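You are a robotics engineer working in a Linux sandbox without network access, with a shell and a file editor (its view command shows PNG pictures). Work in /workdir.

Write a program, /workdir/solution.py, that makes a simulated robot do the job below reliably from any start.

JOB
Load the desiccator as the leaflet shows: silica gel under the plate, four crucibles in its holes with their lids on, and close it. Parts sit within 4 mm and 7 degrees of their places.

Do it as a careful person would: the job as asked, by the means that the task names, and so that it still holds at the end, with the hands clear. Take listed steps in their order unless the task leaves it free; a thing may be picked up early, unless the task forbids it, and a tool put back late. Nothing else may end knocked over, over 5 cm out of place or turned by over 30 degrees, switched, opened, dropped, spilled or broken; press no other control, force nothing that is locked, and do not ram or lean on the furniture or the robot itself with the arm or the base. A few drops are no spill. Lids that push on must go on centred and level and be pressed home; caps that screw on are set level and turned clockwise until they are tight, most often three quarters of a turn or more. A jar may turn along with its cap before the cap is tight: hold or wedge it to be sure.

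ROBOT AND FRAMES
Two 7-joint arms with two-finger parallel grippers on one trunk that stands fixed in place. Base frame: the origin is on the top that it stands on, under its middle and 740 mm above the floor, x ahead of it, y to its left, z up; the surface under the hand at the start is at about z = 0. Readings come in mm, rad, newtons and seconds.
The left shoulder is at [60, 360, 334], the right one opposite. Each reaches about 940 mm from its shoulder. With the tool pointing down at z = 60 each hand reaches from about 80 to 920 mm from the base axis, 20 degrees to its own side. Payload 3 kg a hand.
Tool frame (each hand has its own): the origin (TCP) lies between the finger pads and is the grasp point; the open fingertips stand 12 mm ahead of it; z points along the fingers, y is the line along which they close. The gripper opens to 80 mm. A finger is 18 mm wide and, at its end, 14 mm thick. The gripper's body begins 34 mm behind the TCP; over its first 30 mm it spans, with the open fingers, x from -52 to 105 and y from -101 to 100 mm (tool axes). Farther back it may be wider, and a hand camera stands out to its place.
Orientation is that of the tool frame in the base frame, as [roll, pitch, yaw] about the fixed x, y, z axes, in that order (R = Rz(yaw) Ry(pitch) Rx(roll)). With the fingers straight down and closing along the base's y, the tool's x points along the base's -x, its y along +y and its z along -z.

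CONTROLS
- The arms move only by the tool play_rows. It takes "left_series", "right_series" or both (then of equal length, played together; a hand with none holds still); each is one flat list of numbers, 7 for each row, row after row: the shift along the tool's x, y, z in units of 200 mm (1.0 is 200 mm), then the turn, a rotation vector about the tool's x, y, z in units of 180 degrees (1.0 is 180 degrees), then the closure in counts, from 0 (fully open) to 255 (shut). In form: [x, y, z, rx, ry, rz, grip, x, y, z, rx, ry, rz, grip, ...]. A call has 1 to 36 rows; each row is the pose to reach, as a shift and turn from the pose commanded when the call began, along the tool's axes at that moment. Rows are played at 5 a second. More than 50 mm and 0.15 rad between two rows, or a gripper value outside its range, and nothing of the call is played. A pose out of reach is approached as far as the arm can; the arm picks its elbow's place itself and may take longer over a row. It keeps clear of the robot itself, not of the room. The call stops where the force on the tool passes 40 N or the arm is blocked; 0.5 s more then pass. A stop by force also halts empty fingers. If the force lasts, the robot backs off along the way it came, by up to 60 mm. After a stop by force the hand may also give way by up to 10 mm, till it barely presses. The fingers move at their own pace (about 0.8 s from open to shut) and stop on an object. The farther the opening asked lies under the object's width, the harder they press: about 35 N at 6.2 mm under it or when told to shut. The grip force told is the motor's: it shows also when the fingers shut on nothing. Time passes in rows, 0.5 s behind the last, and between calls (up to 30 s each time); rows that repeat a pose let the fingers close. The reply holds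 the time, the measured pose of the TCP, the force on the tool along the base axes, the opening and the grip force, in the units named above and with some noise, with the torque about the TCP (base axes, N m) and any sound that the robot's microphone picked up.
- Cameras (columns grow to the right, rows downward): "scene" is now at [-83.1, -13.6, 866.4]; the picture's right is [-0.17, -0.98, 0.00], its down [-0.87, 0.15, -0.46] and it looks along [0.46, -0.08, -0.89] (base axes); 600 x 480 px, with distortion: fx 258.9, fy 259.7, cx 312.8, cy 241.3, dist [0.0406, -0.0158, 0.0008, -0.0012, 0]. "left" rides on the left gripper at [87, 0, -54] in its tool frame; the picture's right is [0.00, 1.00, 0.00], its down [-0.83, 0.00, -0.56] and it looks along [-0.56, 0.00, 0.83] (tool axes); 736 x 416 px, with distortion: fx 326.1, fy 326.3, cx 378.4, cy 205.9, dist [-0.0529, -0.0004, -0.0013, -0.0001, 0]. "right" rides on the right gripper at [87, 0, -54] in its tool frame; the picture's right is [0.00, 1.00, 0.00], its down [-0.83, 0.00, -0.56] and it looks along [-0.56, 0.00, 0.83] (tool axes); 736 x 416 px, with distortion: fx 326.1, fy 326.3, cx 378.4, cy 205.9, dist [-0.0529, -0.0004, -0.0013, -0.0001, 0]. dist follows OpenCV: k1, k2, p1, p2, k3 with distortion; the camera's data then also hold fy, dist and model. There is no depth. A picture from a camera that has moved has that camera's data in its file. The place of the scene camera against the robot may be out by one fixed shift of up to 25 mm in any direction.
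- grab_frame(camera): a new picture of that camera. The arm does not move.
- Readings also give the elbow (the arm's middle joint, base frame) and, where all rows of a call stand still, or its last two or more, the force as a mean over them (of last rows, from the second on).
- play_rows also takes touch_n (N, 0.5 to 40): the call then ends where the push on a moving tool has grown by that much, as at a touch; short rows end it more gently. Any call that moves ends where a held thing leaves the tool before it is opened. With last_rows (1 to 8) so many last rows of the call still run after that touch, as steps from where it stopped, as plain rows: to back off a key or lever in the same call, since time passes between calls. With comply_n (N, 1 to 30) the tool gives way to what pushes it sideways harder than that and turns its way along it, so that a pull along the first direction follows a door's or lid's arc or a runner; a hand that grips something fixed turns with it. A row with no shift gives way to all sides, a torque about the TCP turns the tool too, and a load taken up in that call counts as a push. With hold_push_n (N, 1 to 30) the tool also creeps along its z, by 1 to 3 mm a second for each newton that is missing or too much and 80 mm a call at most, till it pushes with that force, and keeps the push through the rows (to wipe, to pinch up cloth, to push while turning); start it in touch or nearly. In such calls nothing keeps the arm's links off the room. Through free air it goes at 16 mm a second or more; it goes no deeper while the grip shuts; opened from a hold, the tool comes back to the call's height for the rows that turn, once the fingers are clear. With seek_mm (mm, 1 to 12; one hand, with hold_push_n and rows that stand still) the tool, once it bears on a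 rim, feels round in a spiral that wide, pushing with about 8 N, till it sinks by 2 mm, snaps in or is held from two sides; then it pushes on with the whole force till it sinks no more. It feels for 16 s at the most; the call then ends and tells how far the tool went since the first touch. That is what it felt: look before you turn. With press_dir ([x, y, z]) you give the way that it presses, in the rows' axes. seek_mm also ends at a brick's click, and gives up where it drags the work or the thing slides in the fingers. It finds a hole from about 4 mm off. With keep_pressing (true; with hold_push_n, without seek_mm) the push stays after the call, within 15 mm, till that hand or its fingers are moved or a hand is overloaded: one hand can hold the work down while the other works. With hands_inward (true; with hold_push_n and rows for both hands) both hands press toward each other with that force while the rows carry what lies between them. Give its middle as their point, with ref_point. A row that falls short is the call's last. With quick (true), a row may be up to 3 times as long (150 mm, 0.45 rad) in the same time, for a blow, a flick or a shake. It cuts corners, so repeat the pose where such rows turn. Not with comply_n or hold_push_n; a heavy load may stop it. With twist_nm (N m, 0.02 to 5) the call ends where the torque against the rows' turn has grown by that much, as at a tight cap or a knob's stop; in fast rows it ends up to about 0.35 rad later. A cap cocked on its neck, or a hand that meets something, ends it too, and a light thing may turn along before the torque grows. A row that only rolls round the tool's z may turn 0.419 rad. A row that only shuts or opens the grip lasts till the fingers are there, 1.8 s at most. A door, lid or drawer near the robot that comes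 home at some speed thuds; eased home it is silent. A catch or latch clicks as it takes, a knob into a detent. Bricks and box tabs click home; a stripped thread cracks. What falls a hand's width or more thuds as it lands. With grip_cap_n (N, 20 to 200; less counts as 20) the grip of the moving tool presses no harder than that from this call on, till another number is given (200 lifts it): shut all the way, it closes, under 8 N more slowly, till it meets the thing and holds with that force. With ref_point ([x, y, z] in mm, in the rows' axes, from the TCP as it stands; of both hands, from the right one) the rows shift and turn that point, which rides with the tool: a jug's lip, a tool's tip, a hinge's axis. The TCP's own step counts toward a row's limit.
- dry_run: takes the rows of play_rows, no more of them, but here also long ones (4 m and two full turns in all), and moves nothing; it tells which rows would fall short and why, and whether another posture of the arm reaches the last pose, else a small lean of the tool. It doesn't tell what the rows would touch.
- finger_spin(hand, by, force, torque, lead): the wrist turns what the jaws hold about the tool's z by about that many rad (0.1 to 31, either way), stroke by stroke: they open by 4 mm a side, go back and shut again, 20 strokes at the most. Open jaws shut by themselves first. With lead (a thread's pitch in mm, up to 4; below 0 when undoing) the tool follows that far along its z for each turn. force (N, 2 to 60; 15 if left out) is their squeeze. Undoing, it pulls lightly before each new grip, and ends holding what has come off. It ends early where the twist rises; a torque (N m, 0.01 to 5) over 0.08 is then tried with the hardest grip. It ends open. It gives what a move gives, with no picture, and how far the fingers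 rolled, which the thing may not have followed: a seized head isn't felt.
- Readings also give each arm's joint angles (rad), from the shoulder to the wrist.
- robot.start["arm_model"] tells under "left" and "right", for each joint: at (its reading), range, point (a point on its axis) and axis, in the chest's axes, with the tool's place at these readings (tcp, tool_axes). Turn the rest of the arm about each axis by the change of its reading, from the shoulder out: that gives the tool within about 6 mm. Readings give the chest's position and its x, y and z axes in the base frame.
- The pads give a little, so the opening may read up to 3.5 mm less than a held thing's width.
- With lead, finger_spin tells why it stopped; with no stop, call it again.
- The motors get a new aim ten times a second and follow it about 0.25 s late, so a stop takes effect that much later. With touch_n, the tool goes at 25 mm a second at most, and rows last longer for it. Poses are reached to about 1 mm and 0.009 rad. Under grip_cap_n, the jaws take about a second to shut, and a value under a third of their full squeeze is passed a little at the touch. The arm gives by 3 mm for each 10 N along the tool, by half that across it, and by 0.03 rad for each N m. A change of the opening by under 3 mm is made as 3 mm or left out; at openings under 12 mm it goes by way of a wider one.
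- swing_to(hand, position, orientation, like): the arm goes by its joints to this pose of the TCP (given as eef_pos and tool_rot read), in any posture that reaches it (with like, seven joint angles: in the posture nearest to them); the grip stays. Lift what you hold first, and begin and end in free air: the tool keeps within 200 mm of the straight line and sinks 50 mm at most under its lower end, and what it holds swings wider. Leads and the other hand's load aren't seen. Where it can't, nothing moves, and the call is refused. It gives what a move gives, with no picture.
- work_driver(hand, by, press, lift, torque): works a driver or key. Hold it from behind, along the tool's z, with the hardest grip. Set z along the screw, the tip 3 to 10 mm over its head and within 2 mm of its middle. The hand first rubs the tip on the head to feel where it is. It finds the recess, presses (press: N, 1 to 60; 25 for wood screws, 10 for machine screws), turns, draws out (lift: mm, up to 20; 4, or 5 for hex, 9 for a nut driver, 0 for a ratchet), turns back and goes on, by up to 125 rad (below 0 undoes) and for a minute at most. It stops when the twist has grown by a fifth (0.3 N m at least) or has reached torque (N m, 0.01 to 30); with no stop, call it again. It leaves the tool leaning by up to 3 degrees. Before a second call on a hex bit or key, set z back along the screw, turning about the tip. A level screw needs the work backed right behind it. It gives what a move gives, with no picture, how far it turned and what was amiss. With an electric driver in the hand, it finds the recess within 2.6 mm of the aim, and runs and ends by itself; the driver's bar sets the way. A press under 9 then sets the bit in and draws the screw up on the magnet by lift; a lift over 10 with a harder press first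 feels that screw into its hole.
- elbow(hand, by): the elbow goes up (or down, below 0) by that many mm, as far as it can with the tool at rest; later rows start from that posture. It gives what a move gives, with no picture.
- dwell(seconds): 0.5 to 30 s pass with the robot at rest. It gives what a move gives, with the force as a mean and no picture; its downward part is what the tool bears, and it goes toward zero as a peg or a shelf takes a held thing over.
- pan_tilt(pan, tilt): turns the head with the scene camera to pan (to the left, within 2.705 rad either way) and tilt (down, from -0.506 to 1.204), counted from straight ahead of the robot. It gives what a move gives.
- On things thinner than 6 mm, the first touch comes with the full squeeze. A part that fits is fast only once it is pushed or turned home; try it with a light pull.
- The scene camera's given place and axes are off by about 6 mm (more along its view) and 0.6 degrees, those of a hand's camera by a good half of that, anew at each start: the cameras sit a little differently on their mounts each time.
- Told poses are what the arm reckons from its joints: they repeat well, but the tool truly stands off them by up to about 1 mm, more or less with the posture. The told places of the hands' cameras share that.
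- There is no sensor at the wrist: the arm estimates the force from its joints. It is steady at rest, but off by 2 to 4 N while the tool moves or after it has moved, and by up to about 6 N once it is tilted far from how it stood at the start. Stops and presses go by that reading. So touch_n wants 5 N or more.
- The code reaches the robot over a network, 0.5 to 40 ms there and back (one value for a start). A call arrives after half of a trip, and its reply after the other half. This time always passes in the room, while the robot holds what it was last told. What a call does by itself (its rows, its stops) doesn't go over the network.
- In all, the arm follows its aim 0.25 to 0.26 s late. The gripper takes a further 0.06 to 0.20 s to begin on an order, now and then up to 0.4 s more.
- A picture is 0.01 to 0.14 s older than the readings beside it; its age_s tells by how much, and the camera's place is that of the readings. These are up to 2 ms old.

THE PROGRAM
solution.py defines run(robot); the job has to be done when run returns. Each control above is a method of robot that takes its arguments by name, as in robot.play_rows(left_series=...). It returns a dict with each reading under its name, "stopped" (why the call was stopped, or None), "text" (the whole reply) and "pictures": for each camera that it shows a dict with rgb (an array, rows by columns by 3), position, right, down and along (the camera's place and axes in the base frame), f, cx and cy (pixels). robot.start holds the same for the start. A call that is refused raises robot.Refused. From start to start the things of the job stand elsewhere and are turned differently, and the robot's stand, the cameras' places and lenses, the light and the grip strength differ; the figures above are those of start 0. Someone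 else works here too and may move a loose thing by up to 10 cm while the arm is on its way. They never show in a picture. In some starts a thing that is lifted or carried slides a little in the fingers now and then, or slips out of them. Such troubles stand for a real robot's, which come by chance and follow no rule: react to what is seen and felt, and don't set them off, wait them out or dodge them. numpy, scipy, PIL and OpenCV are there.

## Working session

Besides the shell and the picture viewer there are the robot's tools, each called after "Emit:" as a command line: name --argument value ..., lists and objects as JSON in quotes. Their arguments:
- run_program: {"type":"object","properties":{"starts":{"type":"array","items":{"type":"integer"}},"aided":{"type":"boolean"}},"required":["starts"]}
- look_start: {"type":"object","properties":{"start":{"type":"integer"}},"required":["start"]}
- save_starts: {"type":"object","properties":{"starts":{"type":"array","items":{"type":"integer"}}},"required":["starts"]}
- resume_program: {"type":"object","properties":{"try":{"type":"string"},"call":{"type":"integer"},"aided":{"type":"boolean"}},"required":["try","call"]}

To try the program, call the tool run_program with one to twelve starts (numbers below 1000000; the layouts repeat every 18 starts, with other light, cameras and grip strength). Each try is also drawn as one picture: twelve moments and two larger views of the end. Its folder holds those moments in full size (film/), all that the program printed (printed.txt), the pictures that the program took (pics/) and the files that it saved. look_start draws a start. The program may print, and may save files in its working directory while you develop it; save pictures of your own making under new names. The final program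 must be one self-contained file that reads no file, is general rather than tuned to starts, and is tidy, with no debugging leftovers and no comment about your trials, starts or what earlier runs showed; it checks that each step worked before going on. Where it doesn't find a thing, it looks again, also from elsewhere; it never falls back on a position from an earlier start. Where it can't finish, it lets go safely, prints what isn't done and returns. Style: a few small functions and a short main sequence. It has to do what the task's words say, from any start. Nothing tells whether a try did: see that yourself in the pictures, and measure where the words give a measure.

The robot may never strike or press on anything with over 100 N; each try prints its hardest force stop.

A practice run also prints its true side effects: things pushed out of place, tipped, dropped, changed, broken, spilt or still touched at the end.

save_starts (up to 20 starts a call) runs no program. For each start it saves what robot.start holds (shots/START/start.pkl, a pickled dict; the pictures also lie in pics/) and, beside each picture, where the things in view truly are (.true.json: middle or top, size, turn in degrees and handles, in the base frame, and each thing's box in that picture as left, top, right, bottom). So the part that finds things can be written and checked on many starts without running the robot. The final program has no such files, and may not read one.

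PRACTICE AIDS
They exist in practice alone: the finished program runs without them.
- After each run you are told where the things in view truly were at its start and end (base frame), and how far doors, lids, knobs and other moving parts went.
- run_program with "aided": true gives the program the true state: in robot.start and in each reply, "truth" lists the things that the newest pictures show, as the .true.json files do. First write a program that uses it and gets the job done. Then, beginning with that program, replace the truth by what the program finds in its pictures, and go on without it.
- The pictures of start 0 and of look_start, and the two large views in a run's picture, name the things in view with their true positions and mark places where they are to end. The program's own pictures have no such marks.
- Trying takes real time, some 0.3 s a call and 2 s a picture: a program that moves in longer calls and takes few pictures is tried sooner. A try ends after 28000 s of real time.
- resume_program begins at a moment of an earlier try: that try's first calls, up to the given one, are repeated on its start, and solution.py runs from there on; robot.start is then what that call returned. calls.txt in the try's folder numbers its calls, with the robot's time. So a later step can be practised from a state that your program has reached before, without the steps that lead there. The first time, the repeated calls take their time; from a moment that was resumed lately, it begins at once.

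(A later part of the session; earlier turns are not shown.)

```bash
cd /workdir && wc -l src/*.py dev/*.py && cat src/00_head.py src/10_parts.py src/20_kin.py
```

```text
    19 src/00_head.py
   128 src/10_parts.py
    95 src/20_kin.py
   210 src/25_vision.py
   202 src/30_arms.py
   120 src/40_bench.py
   329 src/50_job.py
   203 dev/aided1.py
   208 dev/aided2.py
    16 dev/an_body.py
    18 dev/an_body2.py
    38 dev/base0.py
    34 dev/cam.py
    22 dev/data.py
    42 dev/exp_tin.py
    29 dev/held.py
    42 dev/kin0.py
    10 dev/layouts.py
    15 dev/mont.py
    31 dev/plan.py
    37 dev/probe_body.py
    37 dev/probe_lean.py
    19 dev/probe_ref.py
    29 dev/probe_tip.py
    28 dev/rings.py
    24 dev/shares.py
    14 dev/test_fallen.py
    35 dev/test_plan.py
    34 dev/test_plan2.py
    33 dev/test_plan3.py
    25 dev/test_survey.py
    12 dev/tin_stats.py
    76 dev/trace.py
     7 dev/track.py
    32 dev/tune.py
    54 dev/vis.py
  2307 total
"""Loads a desiccator: gel tin, plate, four crucibles, their lids, and the glass cover.

Lengths are in mm and angles in rad, in the base frame unless said otherwise.
"""
from contextlib import suppress
from dataclasses import dataclass
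from itertools import product

import cv2
import numpy as np
from scipy.ndimage import map_coordinates, maximum_filter
from scipy.optimize import least_squares
from scipy.sparse.csgraph import dijkstra
from scipy.spatial.distance import cdist
from scipy.spatial.transform import Rotation

UP = np.array([0., 0., 1.])
HANDS = ("left", "right")


class Stuck(Exception):
    """A step that cannot be done."""


class Lost(Exception):
    """A part is not where it was thought to be."""


def turn(axis, angle):
    """Rotation matrices about a base axis ("y" or "z") for any array of angles."""
    c, s, o = np.cos(angle), np.sin(angle), np.zeros_like(angle)
    rows = [c, -s, o, s, c, o, o, o, o + 1] if axis == "z" else [c, o, s, o, o + 1, o, -s, o, c]
    return np.stack(rows, -1).reshape(np.shape(angle) + (3, 3))


def apart(a, b):
    """The level distance between two points."""
    return np.hypot(a[0] - b[0], a[1] - b[1])


# ---------------------------------------------------------------- the parts

def ring(radius, z, side=1, centre=(0, 0), count=48):
    """Points and directions along a circular edge that is brighter inside (side 1) or outside (side -1)."""
    angle = np.linspace(0, 2 * np.pi, count, endpoint=False)
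    out = np.c_[np.cos(angle), np.sin(angle), 0 * angle]
    return np.c_[radius * out + [*centre, z], side * np.cross(UP, out)]


def line(start, end, count):
    """Points and directions along a straight edge that is brighter on its left."""
    return np.c_[np.linspace(start, end, count), np.tile(np.subtract(end, start) / count, (count, 1))]


@dataclass(eq=False)
class Part:
    kind: str
    radius: float
    height: float
    edges: list  # what shows of it; the first is the one to search for
    discs: list = ()  # what it hides, as flat rings: outer radius, height, inner radius
    sure: float = .6  # the share of its edges that has to show
    width: float = 0.  # between the fingers
    play: float = 15.  # how much wider they open in the desiccator
    hold_z: float = 0.  # where the middle of the pads goes, above its foot
    floor_z: float = 2.  # the lowest that a fingertip may go
    seat_z: float = 0.  # height of its foot in the desiccator
    yaws: tuple = (0.,)  # the ways of being turned that look different
    fallen: float = 0.  # by how much it has tipped over toward its x axis
    hull: np.ndarray = None  # points round a fallen part


def barrel(low, high):
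    """The edges of the side that is uppermost when a cone lies down, from the radius and height of its ends."""
    return np.r_[ring(*low)[16:33], ring(*high, -1)[16:33], line((0, *high), (0, *low), 17),
                 line((0, -low[0], low[1]), (0, -high[0], high[1]), 17)]


def fallen(kind, degrees, width, profile, edges):
    """A part that lies tipped over. Heights are counted along its axis from where the fingers take it."""
    tip = turn("y", np.radians(degrees))
    hull = np.vstack([ring(*circle)[:, :3] for circle in profile]) @ tip.T
    lift = -hull[:, 2].min() * UP
    return Part(kind, np.hypot(*hull[:, :2].T).max(), np.ptp(hull[:, 2]),
                [np.c_[edges[:, :3] @ tip.T + lift, edges[:, 3:] @ tip.T]], sure=.65, width=width, hold_z=lift[2],
                yaws=np.radians(range(0, 360, 30 if degrees < 180 else 360)), fallen=np.radians(degrees), hull=hull + lift)


HOLES = 47. * np.array([(1, 0, 0), (0, 1, 0), (-1, 0, 0), (0, -1, 0)])
CARD_HALF, CARD_DEPTH, CARD_TOP = 210., 193., np.array([137., 265.])  # its top edge: how far back, how high
LEAFLET = Part("leaflet", 0, 0, [line((0, CARD_HALF, 0), (0, -CARD_HALF, 0), 40),
                                 line((0, -CARD_HALF, 0), (68, -CARD_HALF, 132), 20),
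                                 line((68, CARD_HALF, 132), (0, CARD_HALF, 0), 20)])
BOWL = Part("bowl", 93, 92, [np.r_[ring(93.7, 92, count=96), ring(76.3, 92, -1)]], [(95, 91.9, 75)], width=17.4)
COVER = Part("cover", 93, 75, [ring(93.7, 6, count=96), ring(17, 71)], [(18, 70.9, 0), (18, 60, 0)],
             width=33.7, hold_z=67, floor_z=57, seat_z=92)
PLATE = Part("plate", 74, 47, [ring(74, 6.5, count=96)] + [ring(14.6, 6.5, -1, hole[:2], 24) for hole in HOLES],
             [(75, 6.4, 0), (10, 32, 0), (10, 39, 0), (10, 47, 0)],
             width=17.6, hold_z=39, floor_z=20, seat_z=42, yaws=np.radians(range(0, 90, 10)))
TIN = Part("tin", 29, 24, [ring(29.2, 24), ring(27.3, 24, -1)], [(30, z, 0) for z in (0, 12, 23.9)],
           sure=.22, width=57, play=12, hold_z=23, floor_z=5, seat_z=6)
CRUCIBLE = Part("crucible", 19.5, 37, [np.r_[ring(19.75, 37), ring(17.95, 37, -1)]],
                [(12, 1, 0), (17.5, 17, 0), (20.2, 36.9, 0)],
                sure=.4, width=38.6, play=5.5, hold_z=31.5, floor_z=10, seat_z=32)
LID = Part("lid", 22, 24, [ring(22, 7.3)], [(23, 7.2, 0), (6, 16, 0), (6, 24, 0)],
           sure=.7, width=10.9, hold_z=20.5, floor_z=11.5, seat_z=62.7)
TIN_ENDS, CRUCIBLE_ENDS = [(29, -12), (29, 12)], [(10.5, -22), (19.75, 15)]
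FALLEN = [[fallen("tin", 90, 57, TIN_ENDS, barrel(*TIN_ENDS)), fallen("tin", 180, 57, TIN_ENDS, ring(29, -12, -1))],
          [fallen("crucible", 76, 37, CRUCIBLE_ENDS, barrel(*CRUCIBLE_ENDS)),
           fallen("crucible", 180, 37, CRUCIBLE_ENDS, ring(10.5, -22, -1))],
          [fallen("lid", 138, 43, [(14, -7.3), (22, 0), (4.6, 16.7)], ring(22, 0, -1))]]
STEPS = [TIN, PLATE] + 4 * [CRUCIBLE] + 4 * [LID] + [COVER]


@dataclass(eq=False)
class Thing:
    part: Part
    pose: np.ndarray  # the middle of its underside, its tilt as a turn about x and y, and its yaw

    @property
    def kind(self):
        return self.part.kind

    @property
    def foot(self):
        return self.pose[:3]

    @property
    def axes(self):
        return cv2.Rodrigues(self.pose[3:] * [1, 1, 0])[0] @ turn("z", self.pose[5])

    @property
    def tilt(self):
        return np.hypot(*self.pose[3:5])

    def moved(self, position, axes):
        """This thing, posed in a frame with that origin and those axes, as posed outside that frame."""
        axes, foot = axes @ self.axes, position + axes @ self.foot
        heading = np.arctan2(axes[1, 2], axes[0, 2])
        tilt = np.arccos(axes[2, 2].clip(-1, 1)) * np.array([-np.sin(heading), np.cos(heading), 0])
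        spin = cv2.Rodrigues(tilt)[0].T @ axes
        return Thing(self.part, np.r_[foot, tilt[:2], np.arctan2(spin[1, 0], spin[0, 0])])


def standing(part, foot, yaw=0.):
    return Thing(part, np.r_[foot, 0, 0, yaw].astype(float))

# ---------------------------------------------------------------- arm geometry

MIRROR = {"left": np.array([1., -1., 1.]), "right": np.ones(3)}  # the left arm mirrors the right one
SHOULDER = np.array([60., -360., 334.])
UPPER_ARM, FOREARM, WRIST = np.array([[82.5, 0, 316], [-82.5, 0, 384], [-88, 0, 207]])
JOINT_RANGE = np.array([[-2.862, -1.727, -2.862, .105, -2.862, -.575, -3.647],
                        [2.862, 1.727, 2.862, 3.036, 2.862, 2.4, 2.076]])
LINK_BALLS = [np.array(balls, float) for balls in (  # x, y, z, radius in the frame of each joint
    [(0, -15, -110, 58), (0, -45, -55, 58), (0, -72, 0, 58), (0, -20, 0, 58)],
    [(0, 25, 0, 58), (0, 72, 0, 58), (0, 45, 55, 58), (0, 15, 110, 58), (0, 0, 165, 58)],
    [(0, 0, 220, 58), (40, 25, 270, 58), (82, 54, 316, 58)],
    [(0, -54, 0, 58), (-40, -25, 48, 58), (-82, 0, 95, 58)],
    [(0, 0, -235, 58), (0, 20, -185, 55), (0, 65, -130, 38), (0, 85, -70, 38), (0, 78, 0, 54)],
    [(0, 0, 0, 54), (-44, 0, -25, 50), (-88, 0, -36, 48), (-88, 0, 20, 48)],
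    [(0, 0, -130, 46), (0, -62, -124, 28), (-36, 0, -76, 22), (92, 0, -62, 19), (55, 0, -80, 14)]
    + [(-43, y, -58, 13) for y in (-12, 12)]
    + [(0, y, -56, 23) for y in range(-81, 82, 27)] + [(0, y, -80, 32) for y in range(-72, 73, 48)])]
INNER, MIDDLE = 10, 17  # the balls before INNER are the shoulder's; those from MIDDLE on the wrist's and the hand's
FEET = np.array([(0, 0, 52, 80), (40, 0, 26, 110), (0, 0, 32, 110)]  # x, y, radius, top
                + [(x, s * 360, r, top) for s in (1, -1) for x, r, top in ((60, 62, 200), (0, 75, 110))])
KEEP_OUT = np.array([(60, s * 360, r, top) for s in (1, -1) for r, top in ((101, 140), (85, 160))])  # the robot's own
MAST = np.array([(-.23 * h, 0, 110 + h, 28) for h in range(0, 720, 40)])


def pointing(yaw, lean=0.):
    """Tool axes with the fingers down, the camera looking toward yaw and the fingers leaning that way."""
    return turn("z", float(yaw)) @ turn("y", np.pi - lean)


def frames(hand, q):
    """Origin and axes of each joint's frame for the postures q; the last one is the tool."""
    mirror, origin, axes, out = MIRROR[hand], np.broadcast_to(SHOULDER, q.shape[:-1] + (3,)), np.eye(3), []
    for joint, link in enumerate([0 * UP, 0 * UP, UPPER_ARM, FOREARM, 0 * UP, WRIST, 0 * UP]):
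        axes = axes @ turn("zy"[joint % 2], q[..., joint])
        out.append((origin * mirror, mirror[:, None] * axes * mirror))
        origin = origin + axes @ link
    return out


def postures(hand, position, axes, count=90):
    """The postures that give a tool pose, solved in closed form for a fan of last-joint angles."""
    mirror, q7 = MIRROR[hand], np.tile(np.linspace(*JOINT_RANGE[:, 6], count), 4)
    wrist_sign, shoulder_sign = np.repeat([[1, -1, 1, -1], [1, 1, -1, -1]], count, axis=1)
    sixth = (mirror[:, None] * axes * mirror) @ turn("z", -q7)
    reach = position * mirror - SHOULDER - sixth @ WRIST
    a, b = np.linalg.norm([UPPER_ARM, FOREARM], axis=1)
    with np.errstate(invalid="ignore"):
        q4 = np.arccos(UPPER_ARM @ FOREARM / (a * b)) + np.arccos(((reach ** 2).sum(1) - a * a - b * b) / (2 * a * b))
        v, u = turn("y", -q4) @ UPPER_ARM + FOREARM, np.einsum("nji,nj->ni", sixth, reach)
        q6 = np.arctan2(-u[:, 0], u[:, 2]) + wrist_sign * np.arccos(v[:, 2] / np.hypot(u[:, 0], u[:, 2]))
    w = np.einsum("nij,nj->ni", turn("y", q6), u) * np.sign(v[:, :1])
    q5 = -np.arctan2(w[:, 1], w[:, 0])
    third = sixth @ turn("y", -q6) @ turn("z", -q5) @ turn("y", -q4)
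    side = third * shoulder_sign[:, None, None]
    q = np.c_[np.arctan2(side[:, 1, 2], side[:, 0, 2]), shoulder_sign * np.arccos(third[:, 2, 2].clip(-1, 1)),
              np.arctan2(side[:, 2, 1], -side[:, 2, 0]), q4, q5, (q6 + 2) % (2 * np.pi) - 2, q7]
    return q[(joint_room(q) > .04) & (q[:, 5] > .12)]  # a wrist bent backward cannot be swung back under load


def joint_room(q):
    return np.minimum(q - JOINT_RANGE[0], JOINT_RANGE[1] - q).min(-1)


def arm_balls(hand, q, extra=()):
    """Centres and radii of the balls that fill the arm, and of extra ones that ride on the tool."""
    links = [balls * [*MIRROR[hand], 1] for balls in LINK_BALLS]
    links[-1] = np.vstack([links[-1], *extra])
    centres = [origin[..., None, :] + balls[:, :3] @ np.swapaxes(axes, -1, -2)
               for (origin, axes), balls in zip(frames(hand, q), links)]
    return np.concatenate(centres, -2), np.concatenate(links)[:, 3]


def finger_balls(opening):
    return np.array([(0, s * (opening / 2 + out), z, r) for s in (1, -1) for out, z, r in ((7, 2, 10), (14, -22, 13))])


def post_gaps(points, posts):
    """Distance of each point from the nearest of some upright cylinders."""
    aside = cdist(points[:, :2], posts[:, :2]) - posts[:, 2]
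    above = points[:, 2:] - posts[:, 3]
    return np.where((aside > 0) & (above > 0), np.hypot(aside, above), np.maximum(aside, above)).min(1)


def self_gaps(centres, radii, other_arm):
    """For each posture, the least distance of the arm from itself, the robot's fixed parts and the other arm."""
    points, shape = centres.reshape(-1, 3), centres.shape[:2]
    fixed = np.vstack([MAST, other_arm])
    gaps = (cdist(points, fixed[:, :3]) - fixed[:, 3]).min(1).reshape(shape) - radii
    feet = np.minimum(post_gaps(points, FEET).reshape(shape) - radii,
                      6 + 3 * (post_gaps(points, KEEP_OUT).reshape(shape) - radii))
    own = np.linalg.norm(centres[:, MIDDLE:, None] - centres[:, None, :INNER], axis=-1)
    own -= radii[MIDDLE:, None] + radii[:INNER]
    return np.minimum.reduce([gaps.min(1), feet[:, INNER:].min(1), own.min((1, 2))])
```

```bash
cd /workdir && cat src/25_vision.py
```

```text
# ---------------------------------------------------------------- seeing

TOP_SCALE, TOP_HALF = 240., 380  # a picture redrawn as seen straight down: its focal length and half its width, in px
FAINT, STRONG = .03, .1  # the contrast of an edge between white parts, and of one against the bench
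# How far each number of a pose may be off: of an upright part, of any part, of a camera, and of a reported hand pose.
LEVEL, LOOSE = (20, 20, 0, 0, 0, .05), (3, 3, 3, .07, .07, .05)
MOUNT, SWAY = (3, 3, 4, .006, .006, .006), (.6, .6, .6, .001, .001, .001)


def card_gaps(points, leaflet):
    """Distance of each point from the leaflet and from the shelf and wall behind it."""
    back, along, up = np.moveaxis((points - leaflet.foot) @ leaflet.axes, -1, 0)
    face = (up * CARD_TOP[0] - back * CARD_TOP[1]) / np.hypot(*CARD_TOP)
    tent = np.maximum.reduce([face, abs(along) - CARD_HALF, back - CARD_DEPTH, up - CARD_TOP[1]])
    return np.minimum.reduce([tent, np.maximum(CARD_DEPTH + 30 - back, up - 220), CARD_DEPTH + 130 - back])


def sample(image, pixels):
    return map_coordinates(image, [pixels[..., 1], pixels[..., 0]], order=1, mode="nearest")


def slopes(image):
    return [cv2.Scharr(image, cv2.CV_32F, *order, scale=1 / 32) for order in ((1, 0), (0, 1))]


class View:
    """A picture of a hand camera. mount is the shift and turn by which the camera sits off its told place."""

    def __init__(self, picture, mount, balls):
        self.picture, self.mount, self.balls = picture, mount, balls
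        self.told = Rotation.from_matrix(np.array([picture[k] for k in ("right", "down", "along")]).T).as_matrix()
        self.light = cv2.GaussianBlur((np.float32(picture["rgb"][..., 1:].max(2)) / 255) ** 2.2, (0, 0), .8)
        self.slopes, self.sway = slopes(self.light), np.zeros(6)

    @property
    def position(self):
        return self.picture["position"] + self.told @ (self.mount + self.sway)[:3]

    def project(self, points):
        """The pixels of points in the base frame; those behind or far beside the camera fall outside the picture."""
        p = self.picture
        x, y, z = np.moveaxis((points - self.position) @ self.told @ cv2.Rodrigues((self.mount + self.sway)[3:])[0], -1, 0)
        z = np.maximum(z, np.hypot(x, y) / 2)
        x, y, (k1, k2, p1, p2, k3) = x / z, y / z, p["dist"]
        r = x * x + y * y
        gain = 1 + r * (k1 + r * (k2 + r * k3)) + 2 * (p1 * y + p2 * x)
        return np.stack([p["f"] * (x * gain + p2 * r) + p["cx"], p["fy"] * (y * gain + p1 * r) + p["cy"]], -1)

    def shows(self, points, things):
        """Which points lie in the picture, with neither the robot nor one of the things before them."""
        eye, pixels = self.position, self.project(points)
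        rays, balls = points - eye, self.balls[:, :3] - eye
        shown = ((pixels > 3) & (pixels < np.array(self.light.shape[::-1]) - 4)).all(1)
        shown &= -rays[:, 2] > .45 * np.hypot(*rays[:, :2].T)
        share = (balls @ rays.T / (rays ** 2).sum(1)).clip(0, 1)
        shown &= (np.linalg.norm(share[..., None] * rays - balls[:, None], axis=-1) > self.balls[:, 3:]).all(0)
        for thing in things:
            if thing.part is LEAFLET:
                shown &= card_gaps(eye + np.linspace(.2, 1, 30)[:, None, None] * rays, thing).min(0) > -2
            for outer, z, inner in thing.part.discs:
                centre = thing.foot + z * thing.axes[:, 2] - eye
                share = centre @ thing.axes[:, 2] / (rays @ thing.axes[:, 2])
                off = np.linalg.norm(share[:, None] * rays - centre, axis=1)
                shown &= (off > outer) | (off < inner) | (share < 0) | (share > 1)
        return shown

    def snap(self, thing, reach, things):
        """Searches across the thing's edges. Gives the edge points that show, and for each
        the pixel at which it was found, the direction across it, its slope and how much of the reach it took."""
        edges, axes = np.vstack(thing.part.edges), thing.axes
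        points = thing.foot + edges[:, :3] @ axes.T
        shown = self.shows(points, {*things, thing})
        edges, points = edges[shown], points[shown]
        pixels = self.project(points)
        along = self.project(points + .1 * edges[:, 3:] @ axes.T) - pixels
        along /= np.linalg.norm(along, axis=1, keepdims=True)
        across = along[:, ::-1] * [1, -1]
        span = max(2., reach * self.picture["f"] / np.linalg.norm(thing.foot - self.position))
        steps = np.arange(-np.ceil(span) - 1, np.ceil(span) + 1.5, .5)
        slope = np.stack([sample(s, pixels + steps[:, None, None] * across) for s in self.slopes], -1)
        rise = (slope * across).sum(-1)
        level = sample(self.light, pixels + steps[:, None, None] * across)
        clean = (rise - abs((slope * along).sum(-1))) / (level + .004) ** .75
        before, here, after = rise[:-4], rise[2:-2], rise[4:]
        peak = (here >= rise[1:-3]) & (here >= rise[3:-1]) & (here > np.maximum(before, after))
        strength = np.where(peak, clean[2:-2], 0).clip(0)
        offset = steps[2:-2, None] + np.where(peak, (after - before) / (4 * here - 2 * before - 2 * after + 1e-9), 0)
        best = (np.tanh(strength / (3 * FAINT)) * np.exp(-(offset / span) ** 2)).argmax(0), np.arange(len(edges))
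        return edges[:, :3], pixels + offset[best][:, None] * across, across, strength[best], offset[best] / span

    def top(self):
        """The picture as a camera looking straight down would take it: x to the right, y downward."""
        x, y = np.meshgrid(*2 * [np.arange(-TOP_HALF, TOP_HALF) / TOP_SCALE])
        pixels = self.project(self.position + np.dstack([x, y, -np.ones_like(x)]))
        return cv2.remap(4 * (self.light + .004) ** .25, np.float32(pixels), None, cv2.INTER_LINEAR, borderMode=cv2.BORDER_REPLICATE)

    def from_top(self, pixels, z):
        """The feet of things whose points at that height lie at these pixels of the top picture."""
        xy = self.position[:2] + (pixels - TOP_HALF) * (self.position[2] - z) / TOP_SCALE
        return np.c_[xy, np.zeros(len(xy))]

    def guesses(self, part, things, z=0.):
        """Such parts as this picture may show standing at that height, the likeliest first."""
        edges = (ring(19, part.hold_z) if 0 < part.fallen < np.pi else part.edges[0]) + [0, 0, z, 0, 0, 0]
        cells = np.rint(edges[:, :2] * TOP_SCALE / (self.position[2] - edges[0, 2])).astype(int)
        half, slope = abs(cells).max(), slopes(cv2.GaussianBlur(self.top(), (0, 0), .7))
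        votes = 0
        for rise, weights in zip(slope, (-edges[:, 4], edges[:, 3])):
            kernel = np.zeros((2 * half + 1, 2 * half + 1), np.float32)
            np.add.at(kernel, (cells[:, 1] + half, cells[:, 0] + half), weights / len(edges))
            votes = votes + cv2.filter2D(rise / np.sqrt(slope[0] ** 2 + slope[1] ** 2 + 4 * FAINT ** 2), -1, kernel)
        rows, columns = np.nonzero((votes == maximum_filter(votes, half)) & (votes > .2))
        feet = self.from_top(np.c_[columns, rows], edges[0, 2])[np.argsort(-votes[rows, columns])]
        feet = feet[self.shows(feet + edges[0, 2] * UP, things)][:12]
        return [standing(part, foot + z * UP, yaw) for foot in feet for yaw in part.yaws]

    def leaflet_guesses(self):
        """Leaflets that would have a bottom corner at an end of one of the long straight edges in this picture."""
        guesses = []
        for ends in cv2.createLineSegmentDetector().detect(np.uint8(self.top() * 60))[0].reshape(-1, 2, 2):
            a, b = self.from_top(ends, 0)
            length = np.linalg.norm(b - a)
            if length > 80 and self.shows(np.array([a, b]) * .9 + np.array([b, a]) * .1, []).all():
                way = (b - a) / length
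                guesses += [standing(LEAFLET, foot, np.arctan2(way[0], -way[1]) + flip)
                            for foot in (a + CARD_HALF * way, b - CARD_HALF * way) for flip in (0, np.pi)]
        return guesses

    def shows_gel(self, thing, things):
        """Whether the middle of the thing's upper end shows, and is blue."""
        part = thing.part
        point = thing.foot + thing.axes @ (part.hull[-48:].mean(0) if part.fallen else part.height * UP)
        red, green, blue = cv2.getRectSubPix(np.uint8(self.picture["rgb"]), (5, 5), self.project(point)).mean((0, 1))
        return blue > 1.3 * max(red, green) and self.shows(point[None], things)[0]


def fit(views, thing, spread, scene, reaches=(5, 2.5, 1.2), cameras=()):
    """Moves a thing so that its edges lie on those in the views. cameras adds further poses with their spreads."""
    unknowns = [(thing.pose, spread), *cameras]
    values, spreads = (np.array(column, float) for column in zip(*unknowns))
    loose, steps = spreads > 0, np.zeros(np.count_nonzero(spreads))

    def misses(steps, marks):
        changed = values.copy()
        changed[loose] += steps * spreads[loose]
        for (pose, _), value in zip(unknowns, changed):
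            pose[:] = value
        axes = thing.axes
        return np.concatenate([steps] + [
            np.arcsinh(2 * ((view.project(thing.foot + local @ axes.T) - found) * across).sum(1))
            * np.tanh(strength / (2 * FAINT)) / 2 for view, local, found, across, strength, _ in marks if len(local)])

    for reach in reaches:
        marks = [(view, *view.snap(thing, reach, scene)) for view in views]
        steps = least_squares(misses, steps, args=(marks,), x_scale="jac", max_nfev=8).x
        misses(steps, [])


def match(views, thing, scene, reach=1.):
    """The share of the thing's visible edges that lie where they should, and how many outlines of it are visible."""
    strength, offset = np.concatenate([view.snap(thing, reach, scene)[3:] for view in views], axis=1)
    hits = np.tanh(strength / (STRONG if thing.foot[2] < 20 else FAINT)) * np.exp(-(offset / .8) ** 4)
    return hits.sum() / max(len(hits), 12), len(hits) / sum(map(len, thing.part.edges))


def confirm(guess, own_view, views, scene):
    """Fits a guess to the view that it came from, then to all. Gives how well they bear it out, or 0."""
    part = guess.part
    for seen_in, reaches in (([own_view], (9, 5, 2) if part.fallen else (5, 2)), (views, (5, 2))):
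        if match(seen_in, guess, scene, reaches[0] + 1)[0] < part.sure - .15:
            return 0
        fit(seen_in, guess, LEVEL, scene, reaches)
    share, outlines = match(views, guess, scene, 1 if len(views) == 1 else 3)
    blue = np.mean([view.shows_gel(guess, scene) for view in views])
    plausible = share > part.sure and outlines > .4 * min(len(views), 2) and (part.fallen or (blue > 0) == (part is TIN))
    return share + blue if plausible else 0


def find(views, parts, scene, z=0.):
    """All such parts that stand at that height and are not yet in the scene, the surest first."""
    def is_new(thing, others):
        return all(apart(thing.foot, t.foot) > max(t.part.radius, thing.part.radius) or abs(t.foot[2] - z) > 4
                   for t in others)

    scores, found = {}, []
    for part, view in product(parts, views):
        done = [thing for thing, score in scores.items() if score > .9 and thing.part is part]
        scores.update({guess: confirm(guess, view, views, scene)
                       for guess in view.guesses(part, scene, z) if is_new(guess, scene + done)})
    for thing in sorted(scores, key=scores.get, reverse=True):
        if scores[thing] and is_new(thing, scene + found):
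            found.append(thing)
    return found


def find_large(views, part, scene):
    """The leaflet or the desiccator, or None. These are large enough to be found before the cameras are calibrated."""
    def evidence(views, thing):
        share, outlines = match(views, thing, scene, 12 if len(views) == 1 else 25)
        return (share - .6) * outlines

    fitted = []
    for view in views:
        guesses = view.leaflet_guesses() if part is LEAFLET else view.guesses(part, scene)
        for guess in sorted(guesses, key=lambda guess: -evidence([view], guess))[:8]:
            fit([view], guess, LEVEL, scene, (12, 5, 2))
            fitted.append(guess)
    best = max(fitted, key=lambda guess: evidence(views, guess), default=None)
    return best if best and evidence(views, best) > .17 else None
```

```bash
cd /workdir && cat src/30_arms.py src/40_bench.py
```

```text
# ---------------------------------------------------------------- moving among the things

CRUISE = 120.  # height above the bench at which a hand and its load travel
REST = np.array([.8, -.3, -.8, 1.9, .2, 1.3, 0])
YAWS = np.radians(np.arange(-180, 180, 15))


@dataclass(eq=False)
class Way:
    """Tool axes and the straight run of points that the tool is to follow with them."""
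    axes: np.ndarray
    points: np.ndarray
    cost: float = 0.
    note: object = None


class Arms:
    """Both arms, with a map of what they must keep clear of."""

    def __init__(self, robot):
        self.robot, self.read = robot, dict(robot.start)
        self.things, self.leaflet = [], None
        self.grip = dict.fromkeys(HANDS, 0)
        self.active = None  # the hand that is at work; the other one rests
        self.held = None  # what it holds, posed in the tool's frame
        self.random = np.random.default_rng(0)

    def call(self, control, **arguments):
        reply = getattr(self.robot, control)(**arguments)
        self.read.update(reply)
        if self.held and ("left the tool" in str(reply["stopped"]) or self.opening < self.held.part.width - 6):
            self.held = None
            raise Lost("a part slipped out of the fingers")
        return reply

    @property
    def opening(self):
        return self.read[self.active + "_grip_width"]

    def pose(self):
        axes = Rotation.from_euler("xyz", self.read[self.active + "_tool_rot"]).as_matrix()
        return np.array(self.read[self.active + "_eef_pos"]), axes

    def joints(self, hand):
        return np.array(self.read[hand + "_joint angles"])

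    def rows(self, points, axes, step):
        """The rows that lead from the present pose through the points, in steps of at most that length."""
        here, now = self.pose()
        swing = Rotation.from_matrix(now.T @ axes).as_rotvec()
        path = [here]
        for point in np.reshape(points, (-1, 3)):
            count = int(max(np.linalg.norm(point - path[-1]) / step, np.linalg.norm(swing) / .1)) + 1
            path += list(np.linspace(path[-1], point, count + 1)[1:])
        shares = np.linspace(0, 1, len(path))[1:, None]
        rows = np.c_[(path[1:] - here) @ now / 200, shares * swing / np.pi, 0 * shares + self.grip[self.active]]
        return {self.active + "_series": rows.ravel().tolist()}

    def move(self, points, axes, step=25., **options):
        """A straight move. True if it was not stopped."""
        return not self.call("play_rows", **self.rows(points, axes, step), **options)["stopped"]

    def set_grip(self, opening, **options):
        self.grip[self.active] = grip = int(round(255 * (1 - np.clip(opening, 0, 80) / 80)))
        self.call("play_rows", **{self.active + "_series": 2 * [0, 0, 0, 0, 0, 0, grip]}, **options)

    def extra_balls(self, hand, opening):
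        """Balls that fill the fingers and what they hold, in the tool's frame."""
        if not self.held or hand != self.active:
            return finger_balls(opening)
        rim = ring(max(self.held.part.radius - 22, 0), 10, count=8)[:, :3]
        return np.vstack([finger_balls(opening), np.c_[self.held.foot + rim @ self.held.axes.T, np.full(8, 22)]])

    def room_gaps(self, points, skip=()):
        """Distance of each point from the things on the bench, the leaflet, and the shelf and wall behind it."""
        posts = [(*t.foot[:2], t.part.radius, t.foot[2] + t.part.height) for t in self.things if t not in skip]
        gaps = np.minimum(points[:, 0] + 350, 850 - abs(points[:, 1]))
        if posts:
            gaps = np.minimum(gaps, post_gaps(points, np.array(posts)))
        return np.minimum(gaps, card_gaps(points, self.leaflet) - 5) if self.leaflet else gaps

    def gaps(self, hand, q, opening, skip=(), floor=None):
        """The clearance of each posture. Without a floor, the fingers and their load may come down to the bench."""
        other = HANDS[hand == "left"]
        other_arm = arm_balls(other, REST if other == self.active else self.joints(other), [finger_balls(80)])
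        extra = self.extra_balls(hand, opening)
        centres, radii = arm_balls(hand, q, [extra])
        room = self.room_gaps(centres[:, INNER:].reshape(-1, 3), skip).reshape(len(q), -1) - radii[INNER:]
        low = centres[..., 2] - radii
        low = low[:, :-len(extra)] + 10 if floor is None else low - floor
        return np.minimum.reduce([self_gaps(centres, radii, np.column_stack(other_arm)), room.min(1), low.min(1)])

    def best_posture(self, hand, way, opening, skip):
        """The cost and the first posture of the arm's best run along a way, or None."""
        chain = postures(hand, way.points[0], way.axes)[:, None]
        for point in way.points[1:]:
            q = postures(hand, point, way.axes)
            if not len(q) or not len(chain):
                return None
            apart = cdist(chain[:, -1], q)
            chain = np.concatenate([chain, q[apart.argmin(1), None]], 1)[apart.min(1) < .55]
        chain = chain[frames(hand, chain)[3][0][..., 2].min(1) > 380]
        if not len(chain):
            return None
        gap = self.gaps(hand, chain.reshape(-1, 7), opening, skip).reshape(len(chain), -1).min(1)
        first = chain[:, 0]
        cost = (np.maximum(35 - gap, 0) ** 2 / 100 + 50 * np.maximum(.35 - joint_room(chain).min(1), 0) ** 2
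                + abs(first) @ [0, 0, .3, 0, .4, 0, 0] + .15 * np.linalg.norm(first - self.joints(hand), axis=1))
        cost[gap < 6] = np.inf
        return (cost.min() + .6 * (hand != self.active), first[cost.argmin()]) if cost.min() < np.inf else None

    def ranked(self, hands, ways, opening, skip):
        """Yields cost, hand, way and posture, the cheapest first. hands maps each hand to a cost of using it."""
        waiting = sorted(((way.cost + extra, hand, way) for way in ways for hand, extra in hands.items()),
                         key=lambda entry: -entry[0])
        ready = []
        while waiting or ready:
            if ready and (not waiting or ready[-1][0] <= waiting[-1][0] + 1.5):
                yield ready.pop()
                continue
            cost, hand, way = waiting.pop()
            best = self.best_posture(hand, way, opening, skip)
            if best:
                ready = sorted(ready + [(cost + best[0], hand, way, best[1])], key=lambda entry: -entry[0])

    def cost(self, hands, ways, opening, skip):
        return next(self.ranked(hands, ways, opening, skip), [np.inf])[0]

    def route(self, goal, tilt):
        """Postures that lead to the goal by straight joint moves, clear of everything and with the load upright."""
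        hand, start, opening = self.active, self.joints(self.active), self.opening
        ends = np.array([start, goal])
        centres, radii = arm_balls(hand, ends, [self.extra_balls(hand, opening)])
        margin = min(25., self.gaps(hand, ends, opening, floor=-np.inf).min() - 4)
        floor = min(CRUISE, (centres[..., 2] - radii).min()) - 15 - margin
        ups = frames(hand, ends)[-1][1][:, 2]
        tilt += np.arccos(min(ups[0] @ ups[1], 1))

        def clear(q):
            level = not self.held or frames(hand, q)[-1][1][:, 2] @ ups[0] > np.cos(tilt)
            return level & (self.gaps(hand, q, opening, floor=floor) > margin)

        def passable(a, b):
            return clear(np.linspace(a, b, int(abs(a - b).max() / .04) + 3)[1:-1]).all()

        if passable(start, goal):
            return [goal]
        nodes = []
        for _ in range(100):
            near, axes = frames(hand, ends[self.random.integers(2)])[-1]
            point = near * [.8, .8, 0] + [80, 0, 0] + self.random.uniform([-150, -150, 150], [150, 150, 420])
            q = postures(hand, point, turn("z", self.random.uniform(-np.pi, np.pi)) @ axes, 40)
            nodes += list(self.random.permutation(q)[:3])
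        nodes = np.vstack([ends, np.array(nodes)[clear(np.array(nodes))]])
        lengths, checked = cdist(nodes, nodes) + .4, set()
        for _ in range(250):
            previous = dijkstra(lengths, indices=1, return_predecessors=True)[1]
            if previous[0] < 0:
                break
            path = [0]
            while path[-1] != 1:
                path.append(previous[path[-1]])
            for a, b in zip(path, path[1:]):
                if (a, b) not in checked and not passable(nodes[a], nodes[b]):
                    lengths[a, b] = lengths[b, a] = np.inf
                    break
                checked.add((a, b))
            else:
                return list(nodes[path[1:]])
        return None

    def swing(self, goal):
        """Takes the arm to a posture. False if there is no way."""
        hand = self.active
        path = next(filter(None, (self.route(goal, tilt) for tilt in (.2, .6, 1.2))), None)
        for node in path or []:
            start = self.joints(hand)
            for q in np.linspace(start, node, int(abs(node - start).max() / 1.3) + 2)[1:]:
                position, axes = frames(hand, q)[-1]
                try:
                    reply = self.call("swing_to", hand=hand, position=position.tolist(), like=q.tolist(),
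                                      orientation=Rotation.from_matrix(axes).as_euler("xyz").tolist())
                except self.robot.Refused:
                    return False
                if reply["stopped"]:
                    return False
        return bool(path)

    def park(self):
        if self.active and not self.swing(REST):
            raise Stuck(f"the {self.active} arm finds no way to its rest")
        self.active = None

    def reach(self, hands, ways, opening, skip=()):
        """Brings a hand to the first point of the best way that it can follow. Gives that way."""
        for _, (_, hand, way, q) in zip(range(12), self.ranked(hands, ways, opening, skip)):
            if hand != self.active:
                self.park()
                self.active = hand
            if self.swing(q) and "fall short" not in self.robot.dry_run(**self.rows(way.points, way.axes, 45))["text"]:
                return way
        raise Stuck("no arm gets there")

# ---------------------------------------------------------------- knowing where the things are

ABOVE = 235.  # the height from which a hand looks into the desiccator
LOOKOUTS = [[(400, 300, 0), (420, 420, -90), (520, 300, 180)],  # x, y and heading of the left hand; the right mirrors it
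            [(380, 150, 90), (350, 400, 135), (380, 60, 180), (560, 150, 0)],
            [(560, 400, 60), (300, 480, 180), (500, 80, -90)]]


class Bench(Arms):
    """Keeps the map up to date from the pictures of the hands' cameras."""

    def __init__(self, robot):
        super().__init__(robot)
        self.mounts = {hand: np.zeros(6) for hand in HANDS}
        self.bowl = self.home = None  # home is where the desiccator stood at first
        self.placed = {}  # the thing of each step that is done

    def scene(self, but=None):
        """All that may hide something."""
        things = self.things + [self.leaflet, self.held and self.held.moved(*self.pose())]
        return [thing for thing in things if thing and thing is not but]

    def within(self, thing):
        return thing.foot[2] > 3 and apart(thing.foot, self.bowl.foot) < 80

    def desiccator(self):
        return [self.bowl, *filter(self.within, self.things)]

    def loose(self, kind):
        return [thing for thing in self.things if thing.kind == kind and thing not in self.placed.values()]

    def view(self):
        balls = [MAST, [(x, y, z, r) for x, y, r, top in FEET for z in np.arange(top - r / 2, 0, -50)]]
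        for hand in HANDS:
            fingers = finger_balls(self.read[hand + "_grip_width"]) + [0, 0, 0, 2]
            arm = np.column_stack(arm_balls(hand, self.joints(hand), [fingers]))
            balls.append(np.r_[arm[:MIDDLE], arm[-len(fingers):]] if hand == self.active else arm)
        picture = self.robot.grab_frame(camera=self.active)["pictures"][self.active]
        return View(picture, self.mounts[self.active], np.vstack(balls))

    def look_from(self, lookouts):
        views = []
        for hand in sorted(HANDS, key=lambda hand: hand != self.active):
            side = -MIRROR[hand][1]
            for x, y, heading in lookouts:
                point = np.array([[x, side * y, 400.]])
                ways = [Way(pointing(np.radians(side * heading + off)), point, abs(off) / 5) for off in (0, 15, -15, 30, -30)]
                with suppress(Stuck):
                    self.reach({hand: 0}, ways, self.read[hand + "_grip_width"])
                    views.append(self.view())
        return views

    def hover(self, hands):
        """Brings an empty hand over the middle of the desiccator."""
        self.reach(hands, [Way(pointing(yaw), self.bowl.foot[None] + ABOVE * UP) for yaw in YAWS], 80)

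    def calibrate(self, views):
        """Finds how the cameras sit on the hands, from the desiccator's flange as seen while each wrist rolls."""
        views = list(views)
        for hand in sorted(HANDS, key=lambda hand: hand != self.active):
            self.hover({hand: 0})
            posture = self.joints(hand)
            for roll in (-2.8, -.8, 1.2):
                self.swing(np.r_[posture[:6], roll])
                views.append(self.view())
                self.locate(views[-1], self.bowl)
        views = [view for view in views if match([view], self.bowl, self.scene(), 20)[0] > .5]
        cameras = [(mount, MOUNT) for mount in self.mounts.values()] + [(view.sway, SWAY) for view in views]
        fit(views, self.bowl, LEVEL, self.scene(), (12, 5, 2, 1), cameras)

    def survey(self):
        """Maps the bench afresh, and looks from further places as long as something is missing."""
        views = []
        for lookouts in LOOKOUTS:
            views += self.look_from(lookouts)
            self.leaflet = self.leaflet or find_large(views, LEAFLET, [])
            if not self.bowl and (bowl := find_large(views, BOWL, self.scene())):
                self.bowl, self.things, self.home = bowl, [bowl], bowl.foot.copy()
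                self.calibrate(views)
            if self.bowl and self.leaflet:
                fit(views, self.leaflet, LEVEL, [], (12, 5, 2))
                self.things = self.desiccator()
                for parts in [[COVER], [PLATE], [TIN], [CRUCIBLE], [LID]] + FALLEN:
                    if (count := self.missing(parts[0].kind)) > 0:
                        self.things += find(views, parts, self.scene())[:count]
                if len(self.things) > len(STEPS):
                    return
        if not (self.bowl and self.leaflet):
            raise Stuck("the desiccator or its leaflet is nowhere to be seen")

    def missing(self, kind):
        return sum(part.kind == kind for part in STEPS) - sum(thing.kind == kind for thing in self.things)

    def locate(self, view, thing, spread=LEVEL):
        """Moves a thing to where the view shows it, at its place on the map or nearby. False if it does not show."""
        scene, guess = self.scene(but=thing), Thing(thing.part, thing.pose.copy())
        fit([view], guess, spread, scene, (9, 4, 1.2) if thing.part is PLATE else (5, 2.5, 1.2))
        share, outlines = match([view], guess, scene)
        if share < .45 or outlines < .12:
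            found = find([view], [thing.part], scene, thing.foot[2])
            guess = next((t for t in found if apart(t.foot, thing.foot) < (150 if thing.foot[2] < 3 else 30)), None)
            if not guess:
                return False
            if thing.part is PLATE:  # its holes keep their numbers
                guess.pose[5] -= np.round((guess.pose[5] - thing.pose[5]) / (np.pi / 2)) * np.pi / 2
            fit([view], guess, spread, scene)
        for content in self.desiccator()[1:] if thing is self.bowl else []:
            content.foot[:] += guess.foot - thing.foot
        thing.pose[:] = guess.pose
        return True

    def feel_held(self, view):
        """Measures how the held thing lies in the fingers."""
        position, axes = self.pose()
        thing = self.held.moved(position, axes)
        fit([view], thing, LOOSE, [])
        if match([view], thing, [])[0] > .4:
            self.held = thing.moved(-position @ axes, axes.T)
```

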